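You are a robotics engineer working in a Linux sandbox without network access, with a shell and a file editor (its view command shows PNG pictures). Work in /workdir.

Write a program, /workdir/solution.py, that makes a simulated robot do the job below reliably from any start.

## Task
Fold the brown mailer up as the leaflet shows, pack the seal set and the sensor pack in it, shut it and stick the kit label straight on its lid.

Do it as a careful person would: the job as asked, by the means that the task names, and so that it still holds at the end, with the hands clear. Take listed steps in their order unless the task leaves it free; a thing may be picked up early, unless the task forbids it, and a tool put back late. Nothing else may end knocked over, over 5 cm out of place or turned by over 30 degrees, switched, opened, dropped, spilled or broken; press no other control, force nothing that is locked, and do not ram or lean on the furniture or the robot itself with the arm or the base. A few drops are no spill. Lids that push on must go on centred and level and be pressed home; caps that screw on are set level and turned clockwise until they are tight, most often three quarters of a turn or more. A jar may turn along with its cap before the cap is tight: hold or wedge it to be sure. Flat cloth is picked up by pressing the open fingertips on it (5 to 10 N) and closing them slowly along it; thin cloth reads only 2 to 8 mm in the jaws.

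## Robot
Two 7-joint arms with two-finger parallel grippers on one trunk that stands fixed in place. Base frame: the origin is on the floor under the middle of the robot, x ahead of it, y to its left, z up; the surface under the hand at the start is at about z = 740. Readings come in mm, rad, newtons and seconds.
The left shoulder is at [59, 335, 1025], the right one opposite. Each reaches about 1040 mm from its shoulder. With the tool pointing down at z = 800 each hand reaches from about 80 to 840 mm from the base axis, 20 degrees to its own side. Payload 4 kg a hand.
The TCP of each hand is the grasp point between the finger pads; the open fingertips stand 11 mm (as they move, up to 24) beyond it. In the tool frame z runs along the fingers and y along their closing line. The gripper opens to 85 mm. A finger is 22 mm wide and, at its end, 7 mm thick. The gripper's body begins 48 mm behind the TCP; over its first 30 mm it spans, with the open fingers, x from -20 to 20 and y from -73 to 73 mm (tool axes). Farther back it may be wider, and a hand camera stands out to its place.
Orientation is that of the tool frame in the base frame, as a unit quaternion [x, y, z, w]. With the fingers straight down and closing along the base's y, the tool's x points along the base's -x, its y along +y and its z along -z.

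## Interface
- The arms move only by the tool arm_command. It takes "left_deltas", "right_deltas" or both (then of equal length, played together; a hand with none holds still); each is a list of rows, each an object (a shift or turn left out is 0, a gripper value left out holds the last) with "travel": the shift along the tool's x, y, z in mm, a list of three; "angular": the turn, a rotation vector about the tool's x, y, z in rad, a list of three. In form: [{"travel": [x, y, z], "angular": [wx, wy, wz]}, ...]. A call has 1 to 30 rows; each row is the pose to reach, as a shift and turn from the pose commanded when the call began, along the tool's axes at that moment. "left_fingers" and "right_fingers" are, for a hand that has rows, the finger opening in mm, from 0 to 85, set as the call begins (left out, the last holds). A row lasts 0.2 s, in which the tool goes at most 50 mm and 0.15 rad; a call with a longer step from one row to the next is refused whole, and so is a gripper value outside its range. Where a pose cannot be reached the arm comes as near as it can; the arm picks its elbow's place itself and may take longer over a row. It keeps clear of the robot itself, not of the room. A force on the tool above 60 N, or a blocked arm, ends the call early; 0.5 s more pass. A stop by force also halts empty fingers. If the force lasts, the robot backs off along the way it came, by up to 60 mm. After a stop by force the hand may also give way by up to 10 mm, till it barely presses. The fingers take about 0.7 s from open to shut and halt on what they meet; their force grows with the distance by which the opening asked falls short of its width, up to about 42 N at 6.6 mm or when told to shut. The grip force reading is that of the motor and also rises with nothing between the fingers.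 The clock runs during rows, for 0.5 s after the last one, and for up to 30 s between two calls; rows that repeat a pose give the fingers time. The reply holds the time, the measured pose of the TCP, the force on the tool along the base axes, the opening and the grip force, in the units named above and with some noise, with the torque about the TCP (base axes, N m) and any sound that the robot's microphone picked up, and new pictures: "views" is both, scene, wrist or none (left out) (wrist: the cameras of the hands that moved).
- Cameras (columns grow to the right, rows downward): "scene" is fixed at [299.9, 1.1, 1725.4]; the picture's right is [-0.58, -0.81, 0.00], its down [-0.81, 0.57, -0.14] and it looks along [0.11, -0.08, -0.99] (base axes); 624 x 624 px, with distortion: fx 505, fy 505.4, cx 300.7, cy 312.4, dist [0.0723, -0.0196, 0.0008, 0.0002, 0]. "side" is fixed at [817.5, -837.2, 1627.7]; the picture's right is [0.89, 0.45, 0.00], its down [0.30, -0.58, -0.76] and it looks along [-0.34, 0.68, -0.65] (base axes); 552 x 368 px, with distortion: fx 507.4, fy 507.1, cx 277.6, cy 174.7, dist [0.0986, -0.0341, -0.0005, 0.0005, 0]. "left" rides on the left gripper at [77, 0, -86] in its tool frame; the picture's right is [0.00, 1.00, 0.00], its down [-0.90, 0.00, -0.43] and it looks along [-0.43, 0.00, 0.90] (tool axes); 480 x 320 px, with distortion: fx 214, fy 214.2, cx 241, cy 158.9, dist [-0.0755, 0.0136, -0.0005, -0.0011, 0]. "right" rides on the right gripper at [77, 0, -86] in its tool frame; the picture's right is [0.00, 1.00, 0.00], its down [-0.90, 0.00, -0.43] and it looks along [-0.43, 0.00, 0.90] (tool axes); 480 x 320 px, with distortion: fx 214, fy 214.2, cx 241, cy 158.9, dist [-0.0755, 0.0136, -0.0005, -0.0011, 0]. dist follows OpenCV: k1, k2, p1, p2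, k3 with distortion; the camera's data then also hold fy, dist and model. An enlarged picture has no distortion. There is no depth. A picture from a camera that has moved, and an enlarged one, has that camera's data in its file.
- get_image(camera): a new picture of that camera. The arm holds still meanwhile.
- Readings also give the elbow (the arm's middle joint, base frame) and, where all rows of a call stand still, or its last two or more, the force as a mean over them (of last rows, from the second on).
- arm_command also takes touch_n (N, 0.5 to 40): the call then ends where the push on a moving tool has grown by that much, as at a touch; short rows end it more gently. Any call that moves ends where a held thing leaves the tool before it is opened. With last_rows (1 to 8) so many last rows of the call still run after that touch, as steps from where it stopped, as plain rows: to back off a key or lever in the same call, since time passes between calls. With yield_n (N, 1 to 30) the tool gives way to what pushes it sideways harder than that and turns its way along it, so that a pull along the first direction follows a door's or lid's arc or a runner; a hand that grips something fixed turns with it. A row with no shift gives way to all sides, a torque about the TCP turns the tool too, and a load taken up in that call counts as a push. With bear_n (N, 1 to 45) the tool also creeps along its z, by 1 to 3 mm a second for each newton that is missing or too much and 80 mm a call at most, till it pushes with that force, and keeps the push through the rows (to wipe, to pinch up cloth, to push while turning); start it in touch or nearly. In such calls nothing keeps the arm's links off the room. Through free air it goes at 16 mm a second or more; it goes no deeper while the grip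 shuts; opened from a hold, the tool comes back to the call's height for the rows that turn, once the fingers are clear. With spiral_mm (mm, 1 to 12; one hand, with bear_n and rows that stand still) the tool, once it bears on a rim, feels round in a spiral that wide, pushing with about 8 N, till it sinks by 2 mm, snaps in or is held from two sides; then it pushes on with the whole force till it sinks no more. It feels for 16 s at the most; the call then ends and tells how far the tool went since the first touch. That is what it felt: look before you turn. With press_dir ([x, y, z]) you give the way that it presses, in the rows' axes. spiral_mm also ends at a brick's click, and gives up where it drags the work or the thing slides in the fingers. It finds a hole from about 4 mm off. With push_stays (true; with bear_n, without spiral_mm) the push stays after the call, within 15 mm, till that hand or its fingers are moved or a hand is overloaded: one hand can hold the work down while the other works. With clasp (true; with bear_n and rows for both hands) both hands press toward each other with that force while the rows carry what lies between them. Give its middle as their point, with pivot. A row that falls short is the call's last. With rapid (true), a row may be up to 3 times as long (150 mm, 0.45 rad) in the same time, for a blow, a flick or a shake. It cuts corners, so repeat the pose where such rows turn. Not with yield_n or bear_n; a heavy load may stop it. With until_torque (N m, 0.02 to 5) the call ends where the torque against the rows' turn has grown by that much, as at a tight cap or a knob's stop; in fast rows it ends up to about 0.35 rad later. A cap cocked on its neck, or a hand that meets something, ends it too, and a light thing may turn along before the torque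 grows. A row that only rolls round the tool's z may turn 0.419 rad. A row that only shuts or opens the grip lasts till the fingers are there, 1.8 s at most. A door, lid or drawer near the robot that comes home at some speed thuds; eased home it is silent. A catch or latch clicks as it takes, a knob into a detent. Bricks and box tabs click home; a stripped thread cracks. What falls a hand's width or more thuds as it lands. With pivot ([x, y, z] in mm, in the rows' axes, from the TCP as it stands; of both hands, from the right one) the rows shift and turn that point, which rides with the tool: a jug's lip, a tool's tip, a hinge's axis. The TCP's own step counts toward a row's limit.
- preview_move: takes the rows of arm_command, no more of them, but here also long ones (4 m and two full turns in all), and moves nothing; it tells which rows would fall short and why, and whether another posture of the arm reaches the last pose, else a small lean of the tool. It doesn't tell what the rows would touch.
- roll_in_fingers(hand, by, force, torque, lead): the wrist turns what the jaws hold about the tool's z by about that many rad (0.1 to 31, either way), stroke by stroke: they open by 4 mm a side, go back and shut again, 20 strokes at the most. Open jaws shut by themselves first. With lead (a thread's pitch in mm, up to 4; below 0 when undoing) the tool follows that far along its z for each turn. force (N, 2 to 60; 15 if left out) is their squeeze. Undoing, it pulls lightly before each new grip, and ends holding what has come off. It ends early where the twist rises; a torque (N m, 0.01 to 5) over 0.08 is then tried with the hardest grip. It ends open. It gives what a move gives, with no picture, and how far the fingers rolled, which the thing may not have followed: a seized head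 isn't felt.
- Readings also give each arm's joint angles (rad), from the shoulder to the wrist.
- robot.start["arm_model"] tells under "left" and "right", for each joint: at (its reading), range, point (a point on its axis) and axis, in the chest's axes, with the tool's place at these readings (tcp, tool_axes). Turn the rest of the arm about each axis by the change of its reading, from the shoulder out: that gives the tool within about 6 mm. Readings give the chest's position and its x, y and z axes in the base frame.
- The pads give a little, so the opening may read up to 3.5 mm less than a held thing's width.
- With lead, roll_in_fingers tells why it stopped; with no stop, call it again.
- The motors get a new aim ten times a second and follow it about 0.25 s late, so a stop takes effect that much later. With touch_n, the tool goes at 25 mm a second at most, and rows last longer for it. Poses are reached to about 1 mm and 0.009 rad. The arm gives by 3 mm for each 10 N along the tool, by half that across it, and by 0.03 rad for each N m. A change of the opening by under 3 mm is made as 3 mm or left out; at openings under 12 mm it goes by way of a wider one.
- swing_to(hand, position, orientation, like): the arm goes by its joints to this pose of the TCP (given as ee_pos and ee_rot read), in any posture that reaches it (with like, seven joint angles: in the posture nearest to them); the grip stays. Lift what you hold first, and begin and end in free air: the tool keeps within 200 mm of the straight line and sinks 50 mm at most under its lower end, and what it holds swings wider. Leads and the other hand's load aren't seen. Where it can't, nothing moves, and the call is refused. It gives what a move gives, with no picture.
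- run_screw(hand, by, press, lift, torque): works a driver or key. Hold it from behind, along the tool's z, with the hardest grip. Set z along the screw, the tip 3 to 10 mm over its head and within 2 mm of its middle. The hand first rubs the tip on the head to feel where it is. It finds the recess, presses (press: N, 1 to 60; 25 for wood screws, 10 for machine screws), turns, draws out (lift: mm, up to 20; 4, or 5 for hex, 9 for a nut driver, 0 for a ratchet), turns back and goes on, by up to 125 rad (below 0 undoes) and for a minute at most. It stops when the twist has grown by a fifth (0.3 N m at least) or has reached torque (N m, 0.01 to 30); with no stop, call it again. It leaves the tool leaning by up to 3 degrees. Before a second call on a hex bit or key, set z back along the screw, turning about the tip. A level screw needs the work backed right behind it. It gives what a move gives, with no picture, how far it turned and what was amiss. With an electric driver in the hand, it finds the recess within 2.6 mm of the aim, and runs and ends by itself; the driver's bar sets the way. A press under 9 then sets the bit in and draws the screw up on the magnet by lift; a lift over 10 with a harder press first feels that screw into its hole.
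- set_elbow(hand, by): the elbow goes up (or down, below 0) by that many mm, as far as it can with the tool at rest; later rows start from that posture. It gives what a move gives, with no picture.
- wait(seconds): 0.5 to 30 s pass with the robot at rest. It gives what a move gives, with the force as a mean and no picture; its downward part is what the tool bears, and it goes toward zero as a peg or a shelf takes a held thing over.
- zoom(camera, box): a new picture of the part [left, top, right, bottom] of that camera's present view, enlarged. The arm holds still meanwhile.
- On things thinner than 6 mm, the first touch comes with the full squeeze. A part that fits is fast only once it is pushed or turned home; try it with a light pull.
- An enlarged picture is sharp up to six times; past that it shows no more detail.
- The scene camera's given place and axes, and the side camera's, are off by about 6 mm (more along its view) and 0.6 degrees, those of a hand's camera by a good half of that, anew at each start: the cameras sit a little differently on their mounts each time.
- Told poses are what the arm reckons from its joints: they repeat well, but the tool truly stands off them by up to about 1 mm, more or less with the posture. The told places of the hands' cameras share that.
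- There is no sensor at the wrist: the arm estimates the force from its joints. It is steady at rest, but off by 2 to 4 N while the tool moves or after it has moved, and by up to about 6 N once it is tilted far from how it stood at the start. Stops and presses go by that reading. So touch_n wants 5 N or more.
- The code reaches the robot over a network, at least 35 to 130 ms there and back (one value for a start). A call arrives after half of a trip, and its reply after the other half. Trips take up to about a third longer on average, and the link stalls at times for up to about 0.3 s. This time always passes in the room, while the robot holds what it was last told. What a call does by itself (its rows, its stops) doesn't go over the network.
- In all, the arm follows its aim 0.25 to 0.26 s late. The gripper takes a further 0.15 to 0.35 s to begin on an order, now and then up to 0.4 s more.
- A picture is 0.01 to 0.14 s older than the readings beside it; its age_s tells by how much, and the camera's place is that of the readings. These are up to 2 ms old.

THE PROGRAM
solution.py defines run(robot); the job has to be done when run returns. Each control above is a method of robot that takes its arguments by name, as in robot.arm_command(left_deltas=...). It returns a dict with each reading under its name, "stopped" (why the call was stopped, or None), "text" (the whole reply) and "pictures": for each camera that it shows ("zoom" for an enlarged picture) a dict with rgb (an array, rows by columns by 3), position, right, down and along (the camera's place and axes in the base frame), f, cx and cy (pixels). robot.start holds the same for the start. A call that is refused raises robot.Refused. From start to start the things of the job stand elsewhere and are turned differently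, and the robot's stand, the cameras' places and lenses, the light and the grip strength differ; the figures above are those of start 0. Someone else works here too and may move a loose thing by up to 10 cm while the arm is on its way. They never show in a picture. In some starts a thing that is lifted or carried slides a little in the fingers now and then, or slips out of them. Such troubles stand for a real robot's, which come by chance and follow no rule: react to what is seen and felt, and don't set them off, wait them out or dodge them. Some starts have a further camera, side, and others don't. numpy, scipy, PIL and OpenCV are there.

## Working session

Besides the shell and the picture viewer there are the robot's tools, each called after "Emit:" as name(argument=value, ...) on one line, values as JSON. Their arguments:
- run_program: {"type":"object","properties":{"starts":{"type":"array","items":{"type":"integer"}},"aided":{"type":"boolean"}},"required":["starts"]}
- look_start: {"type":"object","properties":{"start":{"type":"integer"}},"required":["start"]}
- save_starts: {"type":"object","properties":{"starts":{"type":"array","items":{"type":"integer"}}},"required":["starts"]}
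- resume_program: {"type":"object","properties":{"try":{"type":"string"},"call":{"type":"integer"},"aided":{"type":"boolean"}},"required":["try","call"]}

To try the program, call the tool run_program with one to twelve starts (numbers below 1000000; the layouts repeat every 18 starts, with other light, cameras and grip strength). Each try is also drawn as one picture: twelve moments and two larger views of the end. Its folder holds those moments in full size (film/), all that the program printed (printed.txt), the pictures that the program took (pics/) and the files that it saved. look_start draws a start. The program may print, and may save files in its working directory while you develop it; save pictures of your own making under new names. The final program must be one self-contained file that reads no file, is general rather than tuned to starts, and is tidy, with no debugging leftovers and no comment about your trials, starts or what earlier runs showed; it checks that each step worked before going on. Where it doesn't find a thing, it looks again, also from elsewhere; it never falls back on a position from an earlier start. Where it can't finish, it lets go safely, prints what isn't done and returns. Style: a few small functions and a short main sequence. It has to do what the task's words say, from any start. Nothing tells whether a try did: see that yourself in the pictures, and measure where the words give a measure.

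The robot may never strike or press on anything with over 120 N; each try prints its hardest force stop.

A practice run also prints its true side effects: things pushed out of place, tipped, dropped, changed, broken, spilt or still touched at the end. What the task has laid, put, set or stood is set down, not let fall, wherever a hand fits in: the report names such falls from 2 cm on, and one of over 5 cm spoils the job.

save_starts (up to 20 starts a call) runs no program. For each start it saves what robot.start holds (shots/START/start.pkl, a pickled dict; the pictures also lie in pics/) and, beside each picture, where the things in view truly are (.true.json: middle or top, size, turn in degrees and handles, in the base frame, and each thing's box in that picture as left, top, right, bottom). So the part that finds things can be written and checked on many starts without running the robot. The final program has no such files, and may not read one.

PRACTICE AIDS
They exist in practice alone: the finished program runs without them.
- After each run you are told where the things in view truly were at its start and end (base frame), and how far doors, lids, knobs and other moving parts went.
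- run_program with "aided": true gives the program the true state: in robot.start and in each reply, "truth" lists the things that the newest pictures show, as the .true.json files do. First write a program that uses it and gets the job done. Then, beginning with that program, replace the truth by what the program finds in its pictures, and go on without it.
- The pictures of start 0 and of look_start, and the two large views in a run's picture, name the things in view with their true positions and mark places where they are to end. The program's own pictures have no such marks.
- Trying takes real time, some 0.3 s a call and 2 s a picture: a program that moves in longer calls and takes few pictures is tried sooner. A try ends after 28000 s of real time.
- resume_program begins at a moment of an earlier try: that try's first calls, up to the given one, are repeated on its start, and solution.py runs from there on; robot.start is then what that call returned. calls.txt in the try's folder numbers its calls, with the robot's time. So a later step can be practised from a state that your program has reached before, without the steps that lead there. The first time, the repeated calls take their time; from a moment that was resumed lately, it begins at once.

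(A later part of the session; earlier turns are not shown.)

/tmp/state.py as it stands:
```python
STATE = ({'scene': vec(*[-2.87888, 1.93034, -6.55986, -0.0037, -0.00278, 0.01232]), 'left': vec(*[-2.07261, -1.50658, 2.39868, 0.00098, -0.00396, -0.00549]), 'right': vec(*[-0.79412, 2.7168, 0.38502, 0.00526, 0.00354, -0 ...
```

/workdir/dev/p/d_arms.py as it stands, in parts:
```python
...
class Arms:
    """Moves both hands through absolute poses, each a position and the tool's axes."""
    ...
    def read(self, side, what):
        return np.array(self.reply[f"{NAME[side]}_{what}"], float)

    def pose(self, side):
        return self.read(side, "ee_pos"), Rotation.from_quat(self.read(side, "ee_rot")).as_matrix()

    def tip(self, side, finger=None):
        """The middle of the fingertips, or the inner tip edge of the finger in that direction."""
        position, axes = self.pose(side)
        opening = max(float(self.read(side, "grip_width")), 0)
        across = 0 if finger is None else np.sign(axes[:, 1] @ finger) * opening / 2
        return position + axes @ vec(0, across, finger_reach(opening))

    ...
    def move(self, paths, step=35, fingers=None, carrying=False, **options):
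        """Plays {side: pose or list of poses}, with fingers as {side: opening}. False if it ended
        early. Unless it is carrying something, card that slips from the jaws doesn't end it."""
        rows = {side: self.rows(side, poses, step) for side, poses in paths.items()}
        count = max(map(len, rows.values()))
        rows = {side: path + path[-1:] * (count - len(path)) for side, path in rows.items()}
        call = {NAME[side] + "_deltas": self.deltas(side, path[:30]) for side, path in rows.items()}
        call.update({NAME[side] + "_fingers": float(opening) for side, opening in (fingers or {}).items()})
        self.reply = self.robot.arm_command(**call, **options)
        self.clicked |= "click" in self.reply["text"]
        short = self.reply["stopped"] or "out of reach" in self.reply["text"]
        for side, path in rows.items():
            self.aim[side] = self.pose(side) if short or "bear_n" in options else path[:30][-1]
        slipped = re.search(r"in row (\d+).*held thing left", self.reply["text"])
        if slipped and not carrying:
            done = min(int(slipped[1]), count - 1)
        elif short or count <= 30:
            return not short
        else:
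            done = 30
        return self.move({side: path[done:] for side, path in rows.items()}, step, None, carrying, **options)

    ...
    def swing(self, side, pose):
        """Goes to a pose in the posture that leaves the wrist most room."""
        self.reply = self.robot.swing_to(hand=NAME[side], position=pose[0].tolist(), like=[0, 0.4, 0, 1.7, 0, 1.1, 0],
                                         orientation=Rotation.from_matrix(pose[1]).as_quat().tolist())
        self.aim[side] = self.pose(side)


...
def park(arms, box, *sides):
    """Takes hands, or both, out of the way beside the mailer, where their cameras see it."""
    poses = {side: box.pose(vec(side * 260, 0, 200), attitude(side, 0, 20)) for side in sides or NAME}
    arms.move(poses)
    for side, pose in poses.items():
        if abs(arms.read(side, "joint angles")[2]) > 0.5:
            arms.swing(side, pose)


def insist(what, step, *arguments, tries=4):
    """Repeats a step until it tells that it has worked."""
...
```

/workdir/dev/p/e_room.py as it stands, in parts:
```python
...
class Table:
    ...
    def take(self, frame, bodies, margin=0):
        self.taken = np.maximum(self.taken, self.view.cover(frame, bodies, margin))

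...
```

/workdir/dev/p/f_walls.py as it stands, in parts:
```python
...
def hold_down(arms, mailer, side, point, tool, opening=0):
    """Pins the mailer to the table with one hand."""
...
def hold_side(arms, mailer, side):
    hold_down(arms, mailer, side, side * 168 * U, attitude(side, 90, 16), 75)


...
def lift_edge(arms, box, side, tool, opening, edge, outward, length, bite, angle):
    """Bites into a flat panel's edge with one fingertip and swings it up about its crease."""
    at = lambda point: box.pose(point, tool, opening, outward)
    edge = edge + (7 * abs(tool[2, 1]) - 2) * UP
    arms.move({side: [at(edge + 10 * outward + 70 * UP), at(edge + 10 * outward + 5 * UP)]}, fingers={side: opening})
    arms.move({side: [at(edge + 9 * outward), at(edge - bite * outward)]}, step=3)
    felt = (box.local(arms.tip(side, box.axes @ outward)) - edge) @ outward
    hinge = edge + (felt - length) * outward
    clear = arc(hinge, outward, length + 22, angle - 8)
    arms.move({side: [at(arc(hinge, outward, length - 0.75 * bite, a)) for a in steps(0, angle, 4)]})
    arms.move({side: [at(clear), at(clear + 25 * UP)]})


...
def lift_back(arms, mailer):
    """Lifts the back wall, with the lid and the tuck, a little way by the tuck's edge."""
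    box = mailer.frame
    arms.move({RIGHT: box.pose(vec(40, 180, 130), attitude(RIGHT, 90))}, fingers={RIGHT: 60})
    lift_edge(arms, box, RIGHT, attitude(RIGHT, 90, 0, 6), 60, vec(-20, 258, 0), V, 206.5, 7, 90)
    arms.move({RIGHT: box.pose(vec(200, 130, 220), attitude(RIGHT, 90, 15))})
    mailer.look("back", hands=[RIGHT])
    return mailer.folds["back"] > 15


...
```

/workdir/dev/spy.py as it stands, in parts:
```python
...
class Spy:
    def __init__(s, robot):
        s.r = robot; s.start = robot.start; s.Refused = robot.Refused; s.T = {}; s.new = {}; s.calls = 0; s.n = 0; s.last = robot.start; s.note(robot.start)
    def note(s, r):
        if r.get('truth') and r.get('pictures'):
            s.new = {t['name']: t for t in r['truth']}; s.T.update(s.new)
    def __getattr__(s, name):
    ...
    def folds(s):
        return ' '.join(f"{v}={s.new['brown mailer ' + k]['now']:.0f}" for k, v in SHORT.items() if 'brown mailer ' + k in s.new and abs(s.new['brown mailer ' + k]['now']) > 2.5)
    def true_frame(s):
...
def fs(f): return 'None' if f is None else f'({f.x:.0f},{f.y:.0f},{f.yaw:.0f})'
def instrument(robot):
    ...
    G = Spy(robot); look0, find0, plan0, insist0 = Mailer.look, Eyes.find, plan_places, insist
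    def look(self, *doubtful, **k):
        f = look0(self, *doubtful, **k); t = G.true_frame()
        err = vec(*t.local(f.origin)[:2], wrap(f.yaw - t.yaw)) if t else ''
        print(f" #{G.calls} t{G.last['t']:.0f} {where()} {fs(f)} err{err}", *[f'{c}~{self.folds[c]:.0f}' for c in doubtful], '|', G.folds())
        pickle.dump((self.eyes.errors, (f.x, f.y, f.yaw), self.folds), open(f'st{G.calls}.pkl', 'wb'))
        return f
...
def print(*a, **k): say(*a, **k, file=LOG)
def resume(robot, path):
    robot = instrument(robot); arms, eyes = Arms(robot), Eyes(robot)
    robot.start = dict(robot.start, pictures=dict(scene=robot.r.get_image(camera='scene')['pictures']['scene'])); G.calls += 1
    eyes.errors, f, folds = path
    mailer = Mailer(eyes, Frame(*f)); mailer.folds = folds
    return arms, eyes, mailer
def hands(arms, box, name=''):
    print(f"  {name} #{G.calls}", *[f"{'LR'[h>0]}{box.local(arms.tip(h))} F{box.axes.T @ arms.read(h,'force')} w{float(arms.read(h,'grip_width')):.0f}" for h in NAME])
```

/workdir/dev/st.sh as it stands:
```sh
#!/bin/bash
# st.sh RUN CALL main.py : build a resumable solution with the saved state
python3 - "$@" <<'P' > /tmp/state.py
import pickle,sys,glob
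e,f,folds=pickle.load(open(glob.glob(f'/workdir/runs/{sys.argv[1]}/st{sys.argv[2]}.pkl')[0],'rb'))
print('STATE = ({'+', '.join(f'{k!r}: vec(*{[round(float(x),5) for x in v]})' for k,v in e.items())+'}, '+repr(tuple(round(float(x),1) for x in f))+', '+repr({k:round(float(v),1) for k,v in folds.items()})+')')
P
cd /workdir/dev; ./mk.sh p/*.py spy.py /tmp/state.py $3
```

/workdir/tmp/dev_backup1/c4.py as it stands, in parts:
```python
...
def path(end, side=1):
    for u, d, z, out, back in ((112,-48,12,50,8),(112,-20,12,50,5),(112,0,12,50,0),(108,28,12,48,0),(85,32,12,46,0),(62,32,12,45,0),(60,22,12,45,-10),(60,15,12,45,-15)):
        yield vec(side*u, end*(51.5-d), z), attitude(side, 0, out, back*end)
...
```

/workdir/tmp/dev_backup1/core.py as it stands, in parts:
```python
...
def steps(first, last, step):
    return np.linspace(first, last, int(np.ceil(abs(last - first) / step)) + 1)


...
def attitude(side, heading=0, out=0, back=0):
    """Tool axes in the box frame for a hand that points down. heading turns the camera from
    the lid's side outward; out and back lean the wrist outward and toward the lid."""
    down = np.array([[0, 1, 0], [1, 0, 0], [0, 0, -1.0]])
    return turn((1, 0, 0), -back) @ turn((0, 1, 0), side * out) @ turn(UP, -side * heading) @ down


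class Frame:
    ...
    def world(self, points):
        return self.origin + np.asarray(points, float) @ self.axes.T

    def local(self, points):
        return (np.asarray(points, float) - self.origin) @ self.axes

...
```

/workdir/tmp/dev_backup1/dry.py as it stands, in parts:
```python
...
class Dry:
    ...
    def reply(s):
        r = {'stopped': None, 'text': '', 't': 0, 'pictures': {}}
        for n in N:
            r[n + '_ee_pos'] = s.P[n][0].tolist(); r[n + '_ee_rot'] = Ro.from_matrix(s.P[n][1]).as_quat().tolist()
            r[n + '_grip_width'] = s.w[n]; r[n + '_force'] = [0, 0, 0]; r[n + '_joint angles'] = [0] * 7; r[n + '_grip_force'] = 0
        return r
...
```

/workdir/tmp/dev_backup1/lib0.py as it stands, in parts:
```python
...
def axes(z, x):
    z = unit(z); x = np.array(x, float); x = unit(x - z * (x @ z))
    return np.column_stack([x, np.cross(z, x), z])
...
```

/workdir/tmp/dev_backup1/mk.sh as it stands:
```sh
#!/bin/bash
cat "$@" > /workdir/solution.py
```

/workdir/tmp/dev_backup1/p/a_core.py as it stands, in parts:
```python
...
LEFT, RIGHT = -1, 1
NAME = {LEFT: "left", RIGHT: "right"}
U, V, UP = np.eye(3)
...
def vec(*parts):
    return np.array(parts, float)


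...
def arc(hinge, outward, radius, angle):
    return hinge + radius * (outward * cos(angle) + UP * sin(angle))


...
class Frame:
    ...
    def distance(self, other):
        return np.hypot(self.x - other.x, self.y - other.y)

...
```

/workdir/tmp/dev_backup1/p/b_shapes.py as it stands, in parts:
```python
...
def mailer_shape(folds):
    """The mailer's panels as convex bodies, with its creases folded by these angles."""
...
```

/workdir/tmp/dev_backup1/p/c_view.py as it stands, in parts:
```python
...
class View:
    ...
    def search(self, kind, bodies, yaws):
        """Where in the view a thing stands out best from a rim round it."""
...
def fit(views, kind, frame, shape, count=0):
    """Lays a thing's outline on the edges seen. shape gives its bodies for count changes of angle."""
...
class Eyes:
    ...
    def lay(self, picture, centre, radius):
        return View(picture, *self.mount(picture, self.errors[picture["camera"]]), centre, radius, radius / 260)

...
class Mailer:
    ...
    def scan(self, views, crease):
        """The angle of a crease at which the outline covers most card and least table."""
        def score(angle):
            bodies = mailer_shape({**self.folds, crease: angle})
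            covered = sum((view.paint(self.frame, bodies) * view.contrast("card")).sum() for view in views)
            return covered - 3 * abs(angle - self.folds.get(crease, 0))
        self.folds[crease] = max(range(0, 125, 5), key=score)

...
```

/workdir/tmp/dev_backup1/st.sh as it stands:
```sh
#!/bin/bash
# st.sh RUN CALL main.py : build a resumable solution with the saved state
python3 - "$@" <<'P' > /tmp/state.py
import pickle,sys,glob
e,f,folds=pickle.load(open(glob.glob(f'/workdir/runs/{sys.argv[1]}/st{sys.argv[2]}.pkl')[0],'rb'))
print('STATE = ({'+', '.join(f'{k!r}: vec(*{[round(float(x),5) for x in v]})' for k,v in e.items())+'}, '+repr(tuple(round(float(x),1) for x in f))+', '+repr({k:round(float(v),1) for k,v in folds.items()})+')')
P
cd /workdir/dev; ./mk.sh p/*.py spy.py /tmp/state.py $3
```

```bash
cd /workdir/runs; for d in 044*; do grep -v "look_around\|pick\|make_room" $d/log.txt | cut -c1-150; echo; done
```

```text
places turn(388,32,-90) front(410,32,-90) back(392,32,-90) sides(415,32,-90) lid(435,0,-90)
 #43 t73 drag:568 (368,-29,252) err[1.  0.1 0. ] | 
 #45 t76 drag:582 (367,-29,252) err[ 1.1 -0.3  0. ] | 
 #49 t86 drag:568 (414,33,268) err[ 1.3 -0.2  0.2] | 
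 #51 t89 hold_down:666 (414,33,268) err[ 1.3 -0.1  0.1] | 
 #59 t106 fold_front:700 (423,32,269) err[0.9 0.1 0.1] | F=16
 #68 t129 fold_front:709 (421,33,271) err[ 0.8 -0.6  0.2] front~79 | lfe=-34 rfe=-34
 #69 t129 drag:568 (422,32,271) err[ 1.2 -0.1  0.2] | lfe=-34 rfe=-34
 #71 t133 drag:582 (422,33,271) err[ 1.1 -0.1  0.2] | F=80 lfe=-34 rfe=-34
 #75 t141 drag:568 (393,32,271) err[ 0.9  0.3 -0. ] | lfe=-34 rfe=-34
 #77 t145 hold_down:666 (393,32,271) err[1.2 0.3 0.1] | F=80 lfe=-34
 #87 t167 lift_back:719 (390,33,270) err[ 1.1  0.6 -0.3] back~1 | F=80 lfe=-34
 #95 t184 lift_back:719 (389,32,270) err[ 1.5  0.4 -0. ] back~30 | F=80 B=25 lid=7 lfe=-34
   !#101 withdraw:676 stopped in row 3 (left hand): left
 #107 t217 fold_back:742 (382,33,268) err[ 1.1 -0.6  0. ] back~85 | lfe=-34 lbe=-18 rbe=-18
 #108 t217 drag:568 (382,33,268) err[ 1.5 -0.2  0. ] | lfe=-34 lbe=-18 rbe=-18
 #110 t221 drag:582 (382,32,268) err[ 1.7 -0.5 -0.1] | lfe=-34 rfe=-34 lbe=-18 rbe=-18
 #114 t230 drag:568 (417,33,270) err[ 1.2 -0.1 -0.1] | lbe=-18 rbe=-18
 #116 t234 hold_down:666 (417,32,270) err[ 1.6 -0.4 -0.2] | F=79 B=82 lid=10 lfe=-34 lbe=-18
 #119 t238 fold_ears:763 (417,33,270) err[ 1.4 -0.5 -0.2] | F=79 B=82 lid=10 lfe=-34 lbe=-18
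 #123 t247 fold_ears:763 (418,33,270) err[ 1.2 -0.2  0.1] | lfe=-34 rfe=85 lbe=-18 rbe=-18
   !#127 withdraw:676 stopped in row 3 (left hand): left
 #133 t264 fold_ears:766 (417,34,270) err[ 0.3 -1.3  0.1] right front ear~60 right back ear~84 | lfe=-33 rfe=74 lbe=-17 rbe=86
 #135 t269 hold_down:666 (418,33,270) err[ 0.9 -0.2  0.1] | F=72 B=67 lid=10 lfe=-33 lbe=-17
 #138 t274 fold_ears:763 (418,33,270) err[ 1.1  0.  -0.1] | F=73 B=67 lid=10 lfe=-32 lbe=-17
   !#142 withdraw:676 stopped in row 3 (left hand): left
 #147 t288 fold_ears:766 (417,34,270) err[ 0.4 -0.3  0.2] right front ear~80 right back ear~82 | lfe=-32 rfe=88 lbe=-17 rbe=86
 #149 t294 hold_down:666 (417,34,270) err[ 0.3 -0.4 -0.1] | F=73 B=67 lid=10 rfe=88 rbe=86
 #152 t298 fold_ears:763 (417,34,270) err[-0.2 -0.1 -0. ] | F=73 B=67 lid=10 rfe=88 rbe=86
 #156 t308 fold_ears:763 (419,34,270) err[ 0.1 -0.5  0.1] | lfe=88 rfe=88 rbe=86
   !#160 withdraw:676 stopped in row 3 (right hand): left
 #165 t322 fold_ears:766 (418,33,270) err[ 0.7 -0.8 -0.2] left front ear~79 left back ear~90 | lfe=81 rfe=88 lbe=85 rbe=86
 #167 t327 hold_down:666 (418,34,270) err[ 0.5 -0.2 -0.2] | F=63 B=70 lid=10 rfe=88 rbe=86
 #170 t332 square_walls:774 (419,33,270) err[ 0.8 -0.  -0.2] | F=63 B=70 lid=10 rfe=88 rbe=86
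 #174 t338 square_walls:774 (419,34,270) err[ 0.5  0.  -0.1] | rfe=88 lbe=85 rbe=86
   !#178 withdraw:676 stopped in row 3 (right hand): left
 #183 t351 square_walls:781 (418,33,270) err[ 1.  -0.6 -0.3] front~81 back~81 | lfe=81 rfe=88 lbe=85 rbe=86
 #185 t357 grip_front:804 (419,33,270) err[0.7 0.5 0.1] | F=81 B=81 lid=10 lfe=81 rfe=88 rbe=86
 #189 t364 curl_side:825 (420,34,270) err[0.9 0.2 0.1] | F=90 B=79 lid=10 lfe=81 rfe=88 lbe=85 rbe=86
   !#198 curl_side:835 stopped in row 4 (left hand): left
 #202 t389 curl_side:839 (420,33,270) err[0.3 0.6 0.3] left outer~18 | F=90 B=77 lid=10 lfe=88 rfe=88 lbe=85 rbe=86
 #203 t389 curl_side:825 (420,33,270) err[0.2 0.4 0. ] | F=90 B=77 lid=10 lfe=88 rfe=88 lbe=85 rbe=86
 #215 t413 curl_side:839 (420,31,270) err[1.8 0.1 0.3] left outer~41 | F=90 B=76 lid=10 lfe=88 rfe=88 lbe=85 rbe=86
   !#220 lock_side:852 stopped in row 5 (left hand): left
   !#241 lock_side:859 left (row 1: the arm can't take that pose from this posture; short by 0.0 mm and 0.052 rad)
   !#246 lock_side:851 stopped in row 3 (left hand): left
   !#256 lock_side:860 stopped in row 3 (left hand): left
   !#264 lock_side:852 stopped in row 5 (left hand): the force on the tool passed its limit at 66 N (the readings are from after the stop)
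   !#266 lock_side:856 stopped in row 2 (left hand): the force on the tool passed its limit at 72 N (the readings are from after the stop)
   !#267 lock_side:856 stopped in row 3 (left hand): the force on the tool passed its limit at 75 N (the readings are from after the stop)
   !#268 lock_side:856 stopped in row 3 (left hand): the force on the tool passed its limit at 79 N (the readings are from after the stop)
   !#269 lock_side:856 stopped in row 3 (left hand): the force on the tool passed its limit at 75 N (the readings are from after the stop)
   !#270 lock_side:856 stopped in row 3 (left hand): the force on the tool passed its limit at 76 N (the readings are from after the stop)
   !#271 lock_side:856 stopped in row 3 (left hand): the force on the tool passed its limit at 64 N (the readings are from after the stop)
   !#272 lock_side:856 stopped in row 3 (left hand): the force on the tool passed its limit at 64 N (the readings are from after the stop)
FAILED could not lock the left side

places turn(388,0,-90) front(402,0,-90) back(385,0,-90) sides(415,0,-90) lid(435,0,-90)
 #53 t89 drag:568 (339,-116,257) err[-0.2 -1.  -0.3] | 
 #55 t93 drag:582 (339,-116,257) err[ 0.  -1.5 -0.2] | 
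 #60 t106 drag:568 (411,9,269) err[ 0.7 -0.7 -0.1] | 
 #62 t109 drag:582 (411,9,269) err[ 0.8 -1.2 -0.1] | 
 #66 t117 drag:568 (404,0,270) err[ 0.7 -0.5 -0.3] | 
 #68 t120 hold_down:666 (404,-0,269) err[ 0.6 -0.7 -0.2] | 
 #76 t136 fold_front:700 (406,-1,270) err[ 0.9 -0.8 -0.2] | 
 #85 t164 fold_front:709 (406,0,270) err[-0.  -0.8 -0.2] front~2 | 
 #87 t167 hold_down:666 (405,-0,270) err[ 0.8 -1.2 -0.1] | 
 #95 t184 fold_front:700 (415,-2,270) err[ 0.7 -0.7 -0.3] | F=17
 #104 t210 fold_front:709 (411,-1,271) err[ 0.3 -0.8 -0.1] front~80 | lfe=-35 rfe=-35
 #105 t210 drag:568 (411,-1,271) err[ 0.9 -0.8 -0.1] | lfe=-35 rfe=-35
 #107 t214 drag:582 (411,-1,271) err[ 0.9 -1.  -0.2] | F=80 lfe=-35 rfe=-35
 #111 t222 drag:568 (386,-1,271) err[ 0.7 -0.6 -0.2] | lfe=-35 rfe=-35
 #113 t226 hold_down:666 (386,-1,271) err[ 0.6 -0.4 -0.3] | F=80 lfe=-35
 #123 t247 lift_back:719 (384,-1,270) err[ 0.3 -0.6 -0.2] back~1 | F=80 lfe=-35
 #131 t262 lift_back:719 (382,-1,270) err[ 0.2 -0.7 -0.4] back~29 | F=80 B=23 lid=10 lfe=-35
   !#137 withdraw:676 stopped in row 3 (left hand): left
 #143 t295 fold_back:742 (378,-1,269) err[-0.1 -1.2 -0.5] back~85 | lfe=-35 rfe=-34 lbe=-21 rbe=-21
 #144 t295 drag:568 (378,-1,269) err[ 0.3 -0.8 -0.5] | lfe=-35 rfe=-34 lbe=-21 rbe=-21
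 #146 t299 drag:582 (378,-1,269) err[ 0.7 -1.5 -0.4] | lfe=-35 rfe=-34 lbe=-21 rbe=-21
 #150 t307 drag:568 (417,-1,270) err[ 0.9 -1.3 -0.2] | lbe=-21 rbe=-21
 #152 t311 hold_down:666 (417,-0,270) err[ 0.7 -1.7 -0.3] | F=79 B=84 lid=9 lfe=-35 lbe=-21
 #155 t316 fold_ears:763 (417,-0,270) err[ 0.7 -1.6 -0.3] | F=79 B=84 lid=9 lfe=-34 lbe=-21
 #159 t326 fold_ears:763 (418,-1,270) err[ 1.2 -1.  -0. ] | lfe=-34 rfe=88 lbe=-21 rbe=-21
   !#163 withdraw:676 stopped in row 3 (left hand): left
 #169 t343 fold_ears:766 (417,0,270) err[ 0.3 -1.7 -0.2] right front ear~69 right back ear~80 | lfe=-33 rfe=74 lbe=-21 rbe=86
 #171 t349 hold_down:666 (418,0,270) err[-0.1 -1.  -0.2] | F=71 B=70 lid=9 rfe=74 rbe=86
 #174 t353 fold_ears:763 (417,0,270) err[-0.1 -1.2 -0.2] | F=71 B=70 lid=9 rfe=74 rbe=86
 #178 t363 fold_ears:763 (418,-0,270) err[ 0.2 -1.4  0. ] | lfe=87 rfe=74 rbe=86
   !#182 withdraw:676 stopped in row 3 (right hand): left
 #187 t378 fold_ears:766 (418,-0,270) err[ 0.2 -1.4  0.1] left front ear~75 left back ear~88 | lfe=80 rfe=74 lbe=87 rbe=86
 #189 t384 hold_down:666 (418,-0,270) err[ 0.4 -1.2 -0. ] | F=64 B=71 lid=9 rfe=74 rbe=86
 #192 t388 square_walls:774 (417,-1,270) err[ 0.6 -1.4 -0. ] | F=64 B=71 lid=9 rfe=74 rbe=86
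 #196 t395 square_walls:774 (418,-1,270) err[ 1.1 -1.1 -0.2] | rfe=74 lbe=87 rbe=86
   !#200 withdraw:676 stopped in row 3 (right hand): left
 #205 t408 square_walls:781 (417,-1,270) err[ 0.9 -1.2 -0.3] front~81 back~83 | lfe=80 rfe=74 lbe=87 rbe=86
 #207 t414 grip_front:804 (417,-1,270) err[ 0.7 -1.4 -0.3] | F=81 B=83 lid=9 lfe=80 rfe=74 rbe=86
 #211 t420 curl_side:825 (417,-0,270) err[ 0.5 -1.  -0.1] | F=90 B=81 lid=9 lfe=80 rfe=74 lbe=87 rbe=86
   !#220 curl_side:835 stopped in row 1 (left hand): left
 #224 t444 curl_side:839 (418,-2,270) err[ 0.5 -0.5 -0.4] left outer~33 | F=89 B=80 lid=9 lfe=87 rfe=74 lbe=87 rbe=85
   !#229 lock_side:852 stopped in row 3 (left hand): left
   !#232 lock_side:856 stopped in row 2 (left hand): left
   !#239 lock_side:856 heard: click
 #249 t482 roll_side:873 (418,-2,270) err[ 0.6 -0.9 -0.2] | lfe=89 rfe=74 lbe=89 rbe=85 lO=90 lT=80 lI=99
 #251 t488 grip_front:804 (418,-2,270) err[ 1.  -0.6 -0.1] | F=89 B=88 lid=9 lfe=89 rfe=74 lbe=89 lO=90 lT=80 lI=99
 #255 t494 curl_side:825 (418,-3,270) err[ 0.6 -1.3 -0.1] | F=90 B=88 lid=9 lfe=89 rfe=74 lbe=89 rbe=85 lO=90 lT=80 lI=99
 #267 t517 curl_side:839 (419,-3,270) err[ 0.4 -1.4 -0. ] right outer~-2 | F=90 B=88 lid=9 lfe=89 rfe=74 lbe=89 rbe=85 lO=90 lT=80 lI=99
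 #268 t517 curl_side:825 (419,-25,270) err[23.1 -1.6 -0.1] | F=90 B=88 lid=9 lfe=89 rfe=74 lbe=89 rbe=85 lO=90 lT=80 lI=99
 #280 t541 curl_side:839 (420,-22,269) err[19.3 -0.7 -0.6] right outer~-10 | F=90 B=89 lid=9 lfe=89 rfe=74 lbe=89 rbe=85 lO=90 lT=80 lI=99
 #281 t541 curl_side:825 (420,-22,269) err[19.4 -0.7 -0.3] | F=90 B=89 lid=9 lfe=89 rfe=74 lbe=89 rbe=85 lO=90 lT=80 lI=99
 #293 t565 curl_side:839 (419,-2,270) err[ 0.1 -0.9 -0.1] right outer~-4 | F=90 B=89 lid=9 lfe=89 rfe=74 lbe=89 rbe=85 lO=90 lT=80 lI=99
 #294 t565 curl_side:825 (419,-24,269) err[21.9 -1.1 -0.2] | F=90 B=89 lid=9 lfe=89 rfe=74 lbe=89 rbe=85 lO=90 lT=80 lI=99
 #306 t590 curl_side:839 (419,-3,270) err[ 0.4 -1.1 -0.1] right outer~-3 | F=90 B=89 lid=9 lfe=89 rfe=74 lbe=89 rbe=85 lO=90 lT=80 lI=99
FAILED could not raise the right side
```

```bash
cd /workdir/dev; python3 - <<'E'
s=open('spy.py').read()
s=s.replace("s.new = {t['name']: t for t in r['truth']}; s.T.update(s.new)","s.new = {**(s.new if s.still else {}), **{t['name']: t for t in r['truth']}}; s.T.update(s.new); s.still = True\n        elif not r.get('pictures'): s.still = False")
s=s.replace("s.n = 0;","s.n = 0; s.still = False;")
s+='''def peek(eyes, name='', cams=('scene', 'left', 'right')):
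    for c in cams: eyes.take(c)
    t = G.true_frame(); print('   ', name, fs(t), G.folds()); return t
'''
open('spy.py','w').write(s)
E
cat > t2.py <<'E'
def run(robot):
    arms, eyes, mailer = resume(robot, STATE)
    hold_down(arms, mailer, LEFT, vec(5, 24, 0), attitude(LEFT, 0, 25, 10))
    arms.move({RIGHT: mailer.frame.pose(vec(70, -100, 110), attitude(RIGHT, 90))})
    for lean, opening, depth, bite in ((8, 44, 2, 15),(8, 44, 2, 24)):
        box = mailer.look(); side = RIGHT; tool = attitude(RIGHT, 90, 0, -lean); outward = -V; length = 56
        at = lambda point: box.pose(point, tool, opening, outward)
        edge = vec(25, -107.6, 0) + (7 * abs(tool[2, 1]) - depth) * UP
        show = lambda n: print('  ', n, box.local(arms.tip(side, box.axes @ outward)), box.axes.T @ arms.read(side, 'force'), 'holder', box.local(arms.tip(LEFT)), box.axes.T @ arms.read(LEFT, 'force'))
        arms.move({side: [at(edge + 10 * outward + 70 * UP), at(edge + 10 * outward + 5 * UP)]}, fingers={side: opening}); show('hover')
        arms.move({side: [at(edge + 9 * outward), at(edge - bite * outward)]}, step=3); show('bite')
        felt = (box.local(arms.tip(side, box.axes @ outward)) - edge) @ outward
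        hinge = edge + (felt - length) * outward
        for a0 in range(0, 56, 8):
            arms.move({side: [at(arc(hinge, outward, length - 0.75 * bite, a)) for a in (a0 + 4, a0 + 8)]}); show(f'a{a0+8}'); peek(eyes, cams=['scene'])
        arms.move({side: [at(arc(hinge, outward, length + 22, 48)), at(arc(hinge, outward, length + 22, 48) + 15 * UP)]})
        peek(eyes, 'rest', ['scene'])
        if 'F=' in G.folds(): break
E
./st.sh 044_start3 66 t2.py
```

```text
(no output)
```

Emit:
resume_program(try="044_start3", call=66, aided=true)

```text
start 3: the program ran to its end; ended at 140 s after 25 calls; force stops 0; side effects: sk box is still touched; picture: runs/045_start3/film.png
truly, at the start (base frame, mm): brown mailer middle [340.0, -116.0, 741.0], turned -103.0 degrees; seal set middle [569.0, 50.0, 748.0], turned -91.0 degrees; brown mailer inside top [344.0, -117.0, 743.0], turned -103.0 degrees; sensor pack middle [483.0, 130.0, 748.0], turned -122.0 degrees; kit label middle [465.0, -415.0, 815.0], turned -127.0 degrees; brown mailer left inner wall middle [380.0, 59.0, 741.0], turned to -0.0 degrees (shut 90.0, open 0.0); brown mailer left wall top middle [373.0, 29.0, 741.0], turned to -0.0 degrees (shut 90.0, open 0.0); brown mailer left back ear middle [440.0, -29.0, 741.0], turned to 0.0 degrees (shut 90.0, open 0.0); brown mailer left outer wall middle [366.0, -2.0, 741.0], turned to -0.0 degrees (shut 90.0, open 0.0); brown mailer left lid wing middle [517.0, -56.0, 741.0], turned to 0.0 degrees (shut 90.0, open 0.0); label dispenser middle [533.0, -466.0, 797.0], turned -127.0 degrees; brown mailer left front ear middle [287.0, 6.0, 741.0], turned to -0.0 degrees (shut 90.0, open 0.0); brown mailer right lid wing middle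 [473.0, -247.0, 741.0], turned to 0.0 degrees (shut 90.0, open 0.0); brown mailer right back ear middle [393.0, -239.0, 741.0], turned to 0.0 degrees (shut 90.0, open 0.0); brown mailer back wall middle [418.0, -134.0, 741.0], turned to -0.0 degrees (shut 90.0, open 0.0); brown mailer right inner wall middle [300.0, -292.0, 741.0], turned to -0.0 degrees (shut 90.0, open 0.0)
truly, at the end (base frame, mm): brown mailer middle [413.0, -1.0, 741.0], turned -90.0 degrees; seal set middle [538.0, 301.0, 748.0], turned -180.0 degrees; brown mailer inside top [417.0, -1.0, 743.0], turned -90.0 degrees; sensor pack middle [538.0, 392.0, 748.0], turned -180.0 degrees; kit label middle [465.0, -415.0, 815.0], turned -127.0 degrees; brown mailer back wall middle [494.0, -1.0, 742.0], turned to 0.2 degrees (shut 90.0, open 0.0); brown mailer front wall middle [335.0, -1.0, 749.0], turned to 16.3 degrees (shut 90.0, open 0.0); brown mailer left outer wall middle [413.0, 116.0, 742.0], turned to 0.5 degrees (shut 90.0, open 0.0); brown mailer left back ear middle [492.0, 106.0, 742.0], turned to 1.2 degrees (shut 90.0, open 0.0); brown mailer right front ear middle [336.0, -109.0, 749.0], turned to 0.1 degrees (shut 90.0, open 0.0); brown mailer right outer wall middle [414.0, -118.0, 742.0], turned to 0.3 degrees (shut 90.0, open 0.0); brown mailer right back ear middle [492.0, -108.0, 742.0], turned to 0.3 degrees (shut 90.0, open 0.0); brown mailer lid middle [572.0, -1.0, 742.0], turned to -0.1 degrees (shut 90.0, open 0.0); brown mailer left front ear middle [336.0, 106.0, 749.0], turned to 0.3 degrees (shut 90.0, open 0.0); brown mailer left wall top middle [413.0, 148.0, 742.0], turned to 0.9 degrees (shut 90.0, open 0.0); brown mailer right wall top middle [414.0, -150.0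, 742.0], turned to 0.0 degrees (shut 90.0, open 0.0)
truly, parts that move: brown mailer left inner wall turns from 90 (shut) to 0 (open) degrees: -0 at the start, -0 to -0 on the way, -0 at the end; brown mailer left wall top turns from 90 (shut) to 0 (open) degrees: -0 at the start, -0 to 1.1 on the way, 0.9 at the end; brown mailer left back ear turns from 90 (shut) to 0 (open) degrees: 0 at the start, 0 to 1.2 on the way, 1.2 at the end; brown mailer left outer wall turns from 90 (shut) to 0 (open) degrees: -0 at the start, -0 to 0.5 on the way, 0.5 at the end; brown mailer left lid wing turns from 90 (shut) to 0 (open) degrees: 0 at the start, 0 to 0.3 on the way, 0.3 at the end; brown mailer left front ear turns from 90 (shut) to 0 (open) degrees: -0 at the start, -0 to 0.3 on the way, 0.3 at the end; brown mailer right lid wing turns from 90 (shut) to 0 (open) degrees: 0 at the start, 0 to 0.1 on the way, 0.1 at the end; brown mailer right back ear turns from 90 (shut) to 0 (open) degrees: 0 at the start, 0 to 0.3 on the way, 0.3 at the end
```

```bash
cd /workdir/runs; cat 045*/log.txt | cut -c1-170; sed -n '/^7[1-5] /p' 044_start3/joints.txt | cut -c1-200;  sed -n '/^9[0-4] /p' 044_start3/joints.txt | cut -c1-200
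```

```text
 #3 t120 hold_down:666 (404,-0,270) err[ 0.6 -0.7 -0.2] | 
 #7 t128 run:958 (404,-0,269) err[ 0.6 -1.2 -0.1] | 
   hover [  24.1 -117.7    4. ] [-1.2 -0.2  0.7] holder [ 5.6 23.5  4.1] [-4.7 -3.9 29.7]
   bite [  25.  -102.1    0.1] [  1.6 -12.7   3.7] holder [ 7.2 27.9  3.9] [-1.7 -0.2 28.7]
   a8 [ 26.2 -99.1   4.2] [  2.2 -12.2   0.1] holder [ 7.1 29.7  4.1] [-1.1  0.9 28.5]
     (412,-1,-90) F=4
   a16 [ 26.2 -98.    9.7] [  2.3 -12.9  -1.7] holder [ 7.2 29.9  4.1] [-1.   1.3 28.2]
     (413,-1,-90) F=10
   a24 [ 26.4 -96.5  15. ] [  1.4 -12.9  -1.3] holder [ 7.2 30.   4.1] [-0.9  1.4 28.1]
     (413,-1,-90) F=15
   a32 [ 26.5 -93.8  21.7] [  1.4 -13.6   1.1] holder [ 7.3 30.4  4.1] [-1.3  1.7 29.6]
     (413,-1,-90) F=22
   a40 [ 26.4 -90.6  27.8] [  2.6 -12.9   3.2] holder [ 7.3 30.5  4.1] [-1.3  1.9 30. ]
     (413,-1,-90) F=29
   a48 [ 26.3 -87.3  33. ] [  2.8 -15.2   5.1] holder [ 7.3 30.6  4.1] [-1.2  2.  29.7]
     (413,-1,-90) F=36
   a56 [ 26.3 -82.8  38.1] [  1.6 -16.9   9. ] holder [ 7.3 30.7  4.1] [-1.2  2.3 29.7]
     (413,-1,-90) F=42
    rest (413,-1,-90) F=16
71 fold_front:697 l [432.   5. 766.] 0.20 0.85 -0.35 1.80 -0.43 0.52 -0.08 F[-6.  5. 31.] w0 | r [304. -68. 875.] 1.22 0.38 0.53 2.07 -0.28 0.76 -2.10 F[1. 0. 1.] w0 |
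72 lift_edge:684 l [432.   5. 766.] 0.20 0.85 -0.35 1.80 -0.43 0.52 -0.08 F[-5.  5. 30.] w0 | r [305. -23. 771.] 1.28 0.65 0.41 2.13 -0.39 0.35 -2.17 F[ 1.  1. -0.] w44 |
73 lift_edge:685 l [433.   5. 766.] 0.20 0.85 -0.35 1.80 -0.43 0.52 -0.08 F[-5.  5. 30.] w0 | r [326. -23. 768.] 1.21 0.67 0.39 2.09 -0.39 0.37 -2.12 F[-6.  0.  5.] w45 |
74 lift_edge:689 l [434.   5. 766.] 0.20 0.85 -0.35 1.80 -0.43 0.52 -0.08 F[-4.  4. 30.] w0 | r [357. -24. 803.] 1.20 0.61 0.46 2.02 -0.34 0.49 -2.12 F[-0.  1.  0.] w44 |
75 lift_edge:690 l [434.   5. 766.] 0.20 0.85 -0.35 1.80 -0.43 0.52 -0.08 F[-4.  4. 30.] w0 | r [330. -24. 848.] 1.33 0.50 0.55 2.03 -0.27 0.60 -2.21 F[-0. -0. -0.] w44 |
90 fold_front:697 l [432.   4. 766.] 0.21 0.85 -0.34 1.78 -0.42 0.54 -0.10 F[-6.  4. 31.] w0 | r [304. -69. 875.] 1.11 0.37 0.38 2.06 -0.19 0.74 -2.19 F[-1. -1. -1.] w0 |
91 lift_edge:684 l [432.   4. 766.] 0.21 0.85 -0.34 1.78 -0.42 0.54 -0.10 F[-6.  4. 31.] w0 | r [305. -25. 769.] 1.21 0.64 0.32 2.13 -0.24 0.33 -2.31 F[0. 2. 0.] w44 |
92 lift_edge:685 l [437.   4. 766.] 0.21 0.85 -0.34 1.78 -0.42 0.53 -0.10 F[-2.  2. 28.] w0 | r [324. -26. 764.] 1.14 0.66 0.29 2.08 -0.24 0.36 -2.26 F[-10.   0.   4.] w45 |
93 lift_edge:689 l [440.   4. 766.] 0.21 0.85 -0.34 1.78 -0.42 0.52 -0.10 F[ 2.  2. 29.] w0 | r [344. -27. 803.] 1.12 0.59 0.34 2.02 -0.21 0.51 -2.23 F[-16.  -1.  10.] w46 |
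94 lift_edge:690 l [440.   4. 766.] 0.21 0.85 -0.34 1.78 -0.42 0.52 -0.10 F[ 1.  2. 29.] w0 | r [326. -25. 847.] 1.24 0.48 0.43 2.03 -0.16 0.59 -2.32 F[ 1. -0. -0.] w44 |
```

```bash
cd /workdir/dev; cat > t2.py <<'E'
def run(robot):
    arms, eyes, mailer = resume(robot, STATE); box = mailer.frame
    def off(n, pose=None):
        p, r = arms.pose(RIGHT); a = pose or arms.aim[RIGHT]
        print(n, p - a[0], np.degrees(Rotation.from_matrix(r @ a[1].T).as_rotvec()).round(2).tolist(), arms.read(RIGHT, 'force'))
    hover = box.pose(vec(25, -118, 15), attitude(RIGHT, 90, 0, -8), 44, -V); high = (hover[0] + 80 * UP, hover[1]); low = (hover[0] - 8 * UP, hover[1])
    parked = box.pose(vec(260, 0, 200), attitude(RIGHT, 0, 20))
    for k in range(3):
        arms.move({RIGHT: [high, hover]}, fingers={RIGHT: 44}); off('hover')
        arms.move({RIGHT: hover}); off('again')
        arms.move({RIGHT: low}, step=3); off('low')
        arms.move({RIGHT: hover}, step=3); off('up')
        arms.move({RIGHT: [high, parked]}); off('parked')
        arms.swing(RIGHT, parked); off('swung', parked)
        if k == 0: print(arms.reply['text'][:200])
        arms.move({RIGHT: arms.aim[RIGHT]}); off('still', parked)
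        if k == 1: arms.aim[RIGHT] = parked
E
./st.sh 044_start3 66 t2.py
```

```text
(no output)
```

Emit:
resume_program(try="044_start3", call=66)

```text
start 3: the program ran to its end; ended at 157 s after 22 calls; force stops 0; side effects: none; picture: runs/046_start3/film.png
truly, at the start (base frame, mm): brown mailer middle [340.0, -116.0, 741.0], turned -103.0 degrees; seal set middle [569.0, 50.0, 748.0], turned -91.0 degrees; brown mailer inside top [344.0, -117.0, 743.0], turned -103.0 degrees; sensor pack middle [483.0, 130.0, 748.0], turned -122.0 degrees; kit label middle [465.0, -415.0, 815.0], turned -127.0 degrees; brown mailer left inner wall middle [380.0, 59.0, 741.0], turned to -0.0 degrees (shut 90.0, open 0.0); brown mailer left wall top middle [373.0, 29.0, 741.0], turned to -0.0 degrees (shut 90.0, open 0.0); brown mailer left back ear middle [440.0, -29.0, 741.0], turned to 0.0 degrees (shut 90.0, open 0.0); brown mailer left outer wall middle [366.0, -2.0, 741.0], turned to -0.0 degrees (shut 90.0, open 0.0); brown mailer left lid wing middle [517.0, -56.0, 741.0], turned to 0.0 degrees (shut 90.0, open 0.0); label dispenser middle [533.0, -466.0, 797.0], turned -127.0 degrees; brown mailer left front ear middle [287.0, 6.0, 741.0], turned to -0.0 degrees (shut 90.0, open 0.0); brown mailer right lid wing middle [473.0, -247.0, 741.0], turned to 0.0 degrees (shut 90.0, open 0.0); brown mailer right back ear middle [393.0, -239.0, 741.0], turned to 0.0 degrees (shut 90.0, open 0.0); brown mailer back wall middle [418.0, -134.0, 741.0], turned to -0.0 degrees (shut 90.0, open 0.0); brown mailer right inner wall middle [300.0, -292.0, 741.0], turned to -0.0 degrees (shut 90.0, open 0.0)
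truly, at the end (base frame, mm): brown mailer middle [405.0, 1.0, 742.0], turned -90.0 degrees; seal set middle [538.0, 301.0, 748.0], turned -180.0 degrees; brown mailer inside top [409.0, 1.0, 743.0], turned -90.0 degrees; sensor pack middle [538.0, 392.0, 748.0], turned -180.0 degrees; kit label middle [465.0, -415.0, 815.0], turned -127.0 degrees; brown mailer right inner wall middle [404.0, -179.0, 742.0], turned to 0.0 degrees (shut 90.0, open 0.0); brown mailer left inner wall middle [406.0, 181.0, 742.0], turned to -0.0 degrees (shut 90.0, open 0.0); brown mailer right wall top middle [404.0, -148.0, 742.0], turned to 0.0 degrees (shut 90.0, open 0.0); brown mailer left wall top middle [406.0, 150.0, 742.0], turned to 1.1 degrees (shut 90.0, open 0.0); brown mailer right outer wall middle [404.0, -116.0, 742.0], turned to -0.0 degrees (shut 90.0, open 0.0); brown mailer left outer wall middle [406.0, 118.0, 742.0], turned to 0.0 degrees (shut 90.0, open 0.0); brown mailer left back ear middle [484.0, 108.0, 742.0], turned to 1.2 degrees (shut 90.0, open 0.0); brown mailer right front ear middle [326.0, -106.0, 742.0], turned to 0.0 degrees (shut 90.0, open 0.0); brown mailer right back ear middle [483.0, -107.0, 742.0], turned to 0.0 degrees (shut 90.0, open 0.0); brown mailer left front ear middle [327.0, 109.0, 742.0], turned to 0.1 degrees (shut 90.0, open 0.0); label dispenser middle [533.0, -466.0, 797.0], turned -127.0 degrees
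truly, parts that move: brown mailer left inner wall turns from 90 (shut) to 0 (open) degrees: -0 at the start, -0 to -0 on the way, -0 at the end; brown mailer left wall top turns from 90 (shut) to 0 (open) degrees: -0 at the start, -0 to 1.1 on the way, 1.1 at the end; brown mailer left back ear turns from 90 (shut) to 0 (open) degrees: 0 at the start, 0 to 1.2 on the way, 1.2 at the end; brown mailer left outer wall turns from 90 (shut) to 0 (open) degrees: -0 at the start, -0 to -0 on the way, 0 at the end; brown mailer left lid wing turns from 90 (shut) to 0 (open) degrees: 0 at the start, 0 to 0 on the way, 0 at the end; brown mailer left front ear turns from 90 (shut) to 0 (open) degrees: -0 at the start, -0 to 0.1 on the way, 0.1 at the end; brown mailer right lid wing turns from 90 (shut) to 0 (open) degrees: 0 at the start, 0 to 0 on the way, 0 at the end; brown mailer right back ear turns from 90 (shut) to 0 (open) degrees: 0 at the start, 0 to 0 on the way, 0 at the end
```

```bash
cd /workdir/runs; cat 046*/log.txt | cut -c1-170
```

```text
hover [0.8 0.3 0.2] [-0.13, -0.11, 0.08] [-0.5  0.9  0.6]
again [0.6 0.3 0.6] [0.03, -0.11, 0.1] [-0.6  1.   0.5]
low [ 0.5  1.1 -0.3] [-0.13, -0.11, 0.08] [-1.8  0.7  1.8]
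up [0.5 0.8 0.4] [0.02, -0.11, 0.26] [-1.   1.  -0.7]
parked [ 0.3 -0.3  0.2] [0.15, -0.35, -0.14] [ 0.3  2.1 -0.9]
swung [-0.4  0.2  0.2] [0.03, -0.22, -0.24] [ 0.   2.3 -0.2]
t: 129.9
left_ee_pos: [440.0, 269.5, 962.9]
left_ee_rot: [0.985, -0.001, 0.003, 0.173]
left_force: [-0.4, -0.9, 1.0]
left_ft_torque: [0.3, -0.19, 0.11]
left_grip_width: 0.0
left_grip_force: 25.9
left_
still [-0.3  0.1 -0.2] [0.03, -0.22, -0.24] [ 0.   2.  -0.2]
hover [-1.8 -0.7 -0.7] [-0.06, -0.03, 0.25] [-0.4  2.1  0.6]
again [-1.7 -0.7 -0. ] [0.02, 0.05, 0.26] [-0.5  1.5  0.7]
low [-1.3 -0.5 -0. ] [0.02, 0.05, 0.26] [-0.6  0.  -0.3]
up [-1.6 -0.7  0.5] [0.1, -0.03, 0.26] [-1.   1.  -0.6]
parked [ 0.6 -0.4 -0.1] [0.28, 0.19, 0.07] [-0.5  1.4  0.4]
swung [ 0.5 -0.  -0.4] [0.04, -0.05, 0.14] [-0.2  1.   0.4]
still [ 0.5 -0.1 -0.2] [0.04, -0.05, 0.14] [-0.1  1.   0.5]
hover [ 0.1 -0.3 -0.4] [-0.29, -0.11, -0.01] [ 0.8 -0.7  0.1]
again [ 0.2 -0.6  0.2] [-0.21, -0.03, -0.0] [ 0.9 -0.4  0.2]
low [ 0.4 -0.2 -0.1] [-0.21, -0.03, -0.0] [-0.5  1.3 -0.2]
up [ 0.2  0.5 -0.2] [-0.21, -0.03, -0.0] [-0.8  1.7 -1.2]
parked [ 0.  -0.4  0.4] [0.04, -0.19, 0.23] [0.6 1.7 1. ]
swung [-0.1 -0.1  0.1] [0.04, -0.15, 0.01] [0.4 1.4 1.2]
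still [-0.1 -0.1  0.2] [0.03, -0.26, -0.01] [0.4 1.5 1.3]
```

```bash
cd /workdir/dev; python3 - <<'E'
s=open('p/d_arms.py').read()
s=s.replace("""orientation=Rotation.from_matrix(pose[1]).as_quat().tolist())
        self.aim[side] = self.pose(side)
""","""orientation=Rotation.from_matrix(pose[1]).as_quat().tolist())
        self.aim[side] = self.pose(side) if self.reply["stopped"] else pose
""")
s=s.replace("""            self.aim[side] = self.pose(side) if short or "bear_n" in options else path[:30][-1]
""","""            self.aim[side] = self.pose(side) if short or "bear_n" in options else path[:30][-1]
        if self.reply["stopped"]:
            self.aim = {side: self.pose(side) for side in NAME}
""")
s=s.replace("""        if abs(arms.read(side, "joint angles")[2]) > 0.5:
            arms.swing(side, pose)
""","""        arms.swing(side, pose)
""")
open('p/d_arms.py','w').write(s)
s=open('p/f_walls.py').read()
s=s.replace("""    arms.move({side: [at(arc(hinge, outward, length - 0.75 * bite, a)) for a in steps(0, angle, 4)]})
""","""    angles = np.r_[steps(0, 400 / length, 100 / length), steps(600 / length, angle, 4)]
    arms.move({side: [at(arc(hinge, outward, length - 0.75 * bite, a)) for a in angles]})
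""")
s=s.replace("206.5, 7, 90)","206.5, 10, 90)")
open('p/f_walls.py','w').write(s)
s=open('p/c_view.py').read()
a=s.index('    def look(self, *doubtful')
s=s[:a]+'''    def look(self, *doubtful, hands=(), held=False):
        """Finds the mailer anew, and the angles of the doubtful creases. Returns its frame.
        A mailer that is held can't have gone far and isn't searched for."""
        for _ in range(3):
            before, centre = self.frame, self.frame.world(45 * V)
            pictures = [self.eyes.take(camera, centre, 260) for camera in ["scene"] + [NAME[side] for side in hands]]
            wide, views = self.eyes.lay(pictures[0], centre, 390), [self.eyes.lay(one, centre, 260) for one in pictures]
            for _ in range(1 + bool(doubtful)):
                if not held:
                    self.frame = wide.search("card", mailer_shape(self.folds), before.yaw + steps(-45, 45, 3))
                for crease in doubtful:
                    self.scan(views, crease)
            if self.frame.distance(before) < 40:
                break
        loose = sorted({*doubtful} | {"front", "back", "lid"} & {*self.folds})
        refolded = lambda by: {**self.folds, **{crease: self.folds[crease] + b for crease, b in zip(loose, by)}}
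        self.frame, by = fit(views, "card", self.frame, lambda by: mailer_shape(refolded(by)), len(loose))
        self.folds = refolded(by)
        return self.frame


'''
open('p/c_view.py','w').write(s)
s=open('spy.py').read()
s+='''def trace(arms, eyes, mailer, names, cams=('scene', 'left', 'right')):
    """After every move made from these functions: the truth and the hands."""
    move0 = Arms.move
    def move(self, *a, **k):
        r = move0(self, *a, **k); import sys; f = sys._getframe(1)
        if f.f_code.co_name in names:
            for c in cams: eyes.take(c)
            t = G.true_frame() or mailer.frame; side = list(a[0])[0]
            print(f'  {f.f_code.co_name[:5]}:{f.f_lineno} {fs(t)} {t.local(self.tip(side))} F{(t.axes.T @ self.read(side, "force")).round()} w{float(self.read(side, "grip_width")):.0f}', re.sub(SKIP, '', G.folds()))
        return r
    Arms.move = move
SKIP = 'xxx'
'''
s=s.replace("    eyes.errors, f, folds = path\n","    eyes.errors, f, folds = path\n")
open('spy.py','w').write(s)
E
cat > t2.py <<'E'
def run(robot):
    arms, eyes, mailer = resume(robot, STATE); park(arms, mailer.frame)
    trace(arms, eyes, mailer, ('lift_edge',), ['scene'])
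    hold_side(arms, mailer, LEFT)
    insist("lift the lid off the table", lift_back, arms, mailer, tries=3)
E
./st.sh 044_start0 75 t2.py
```

```text
(no output)
```

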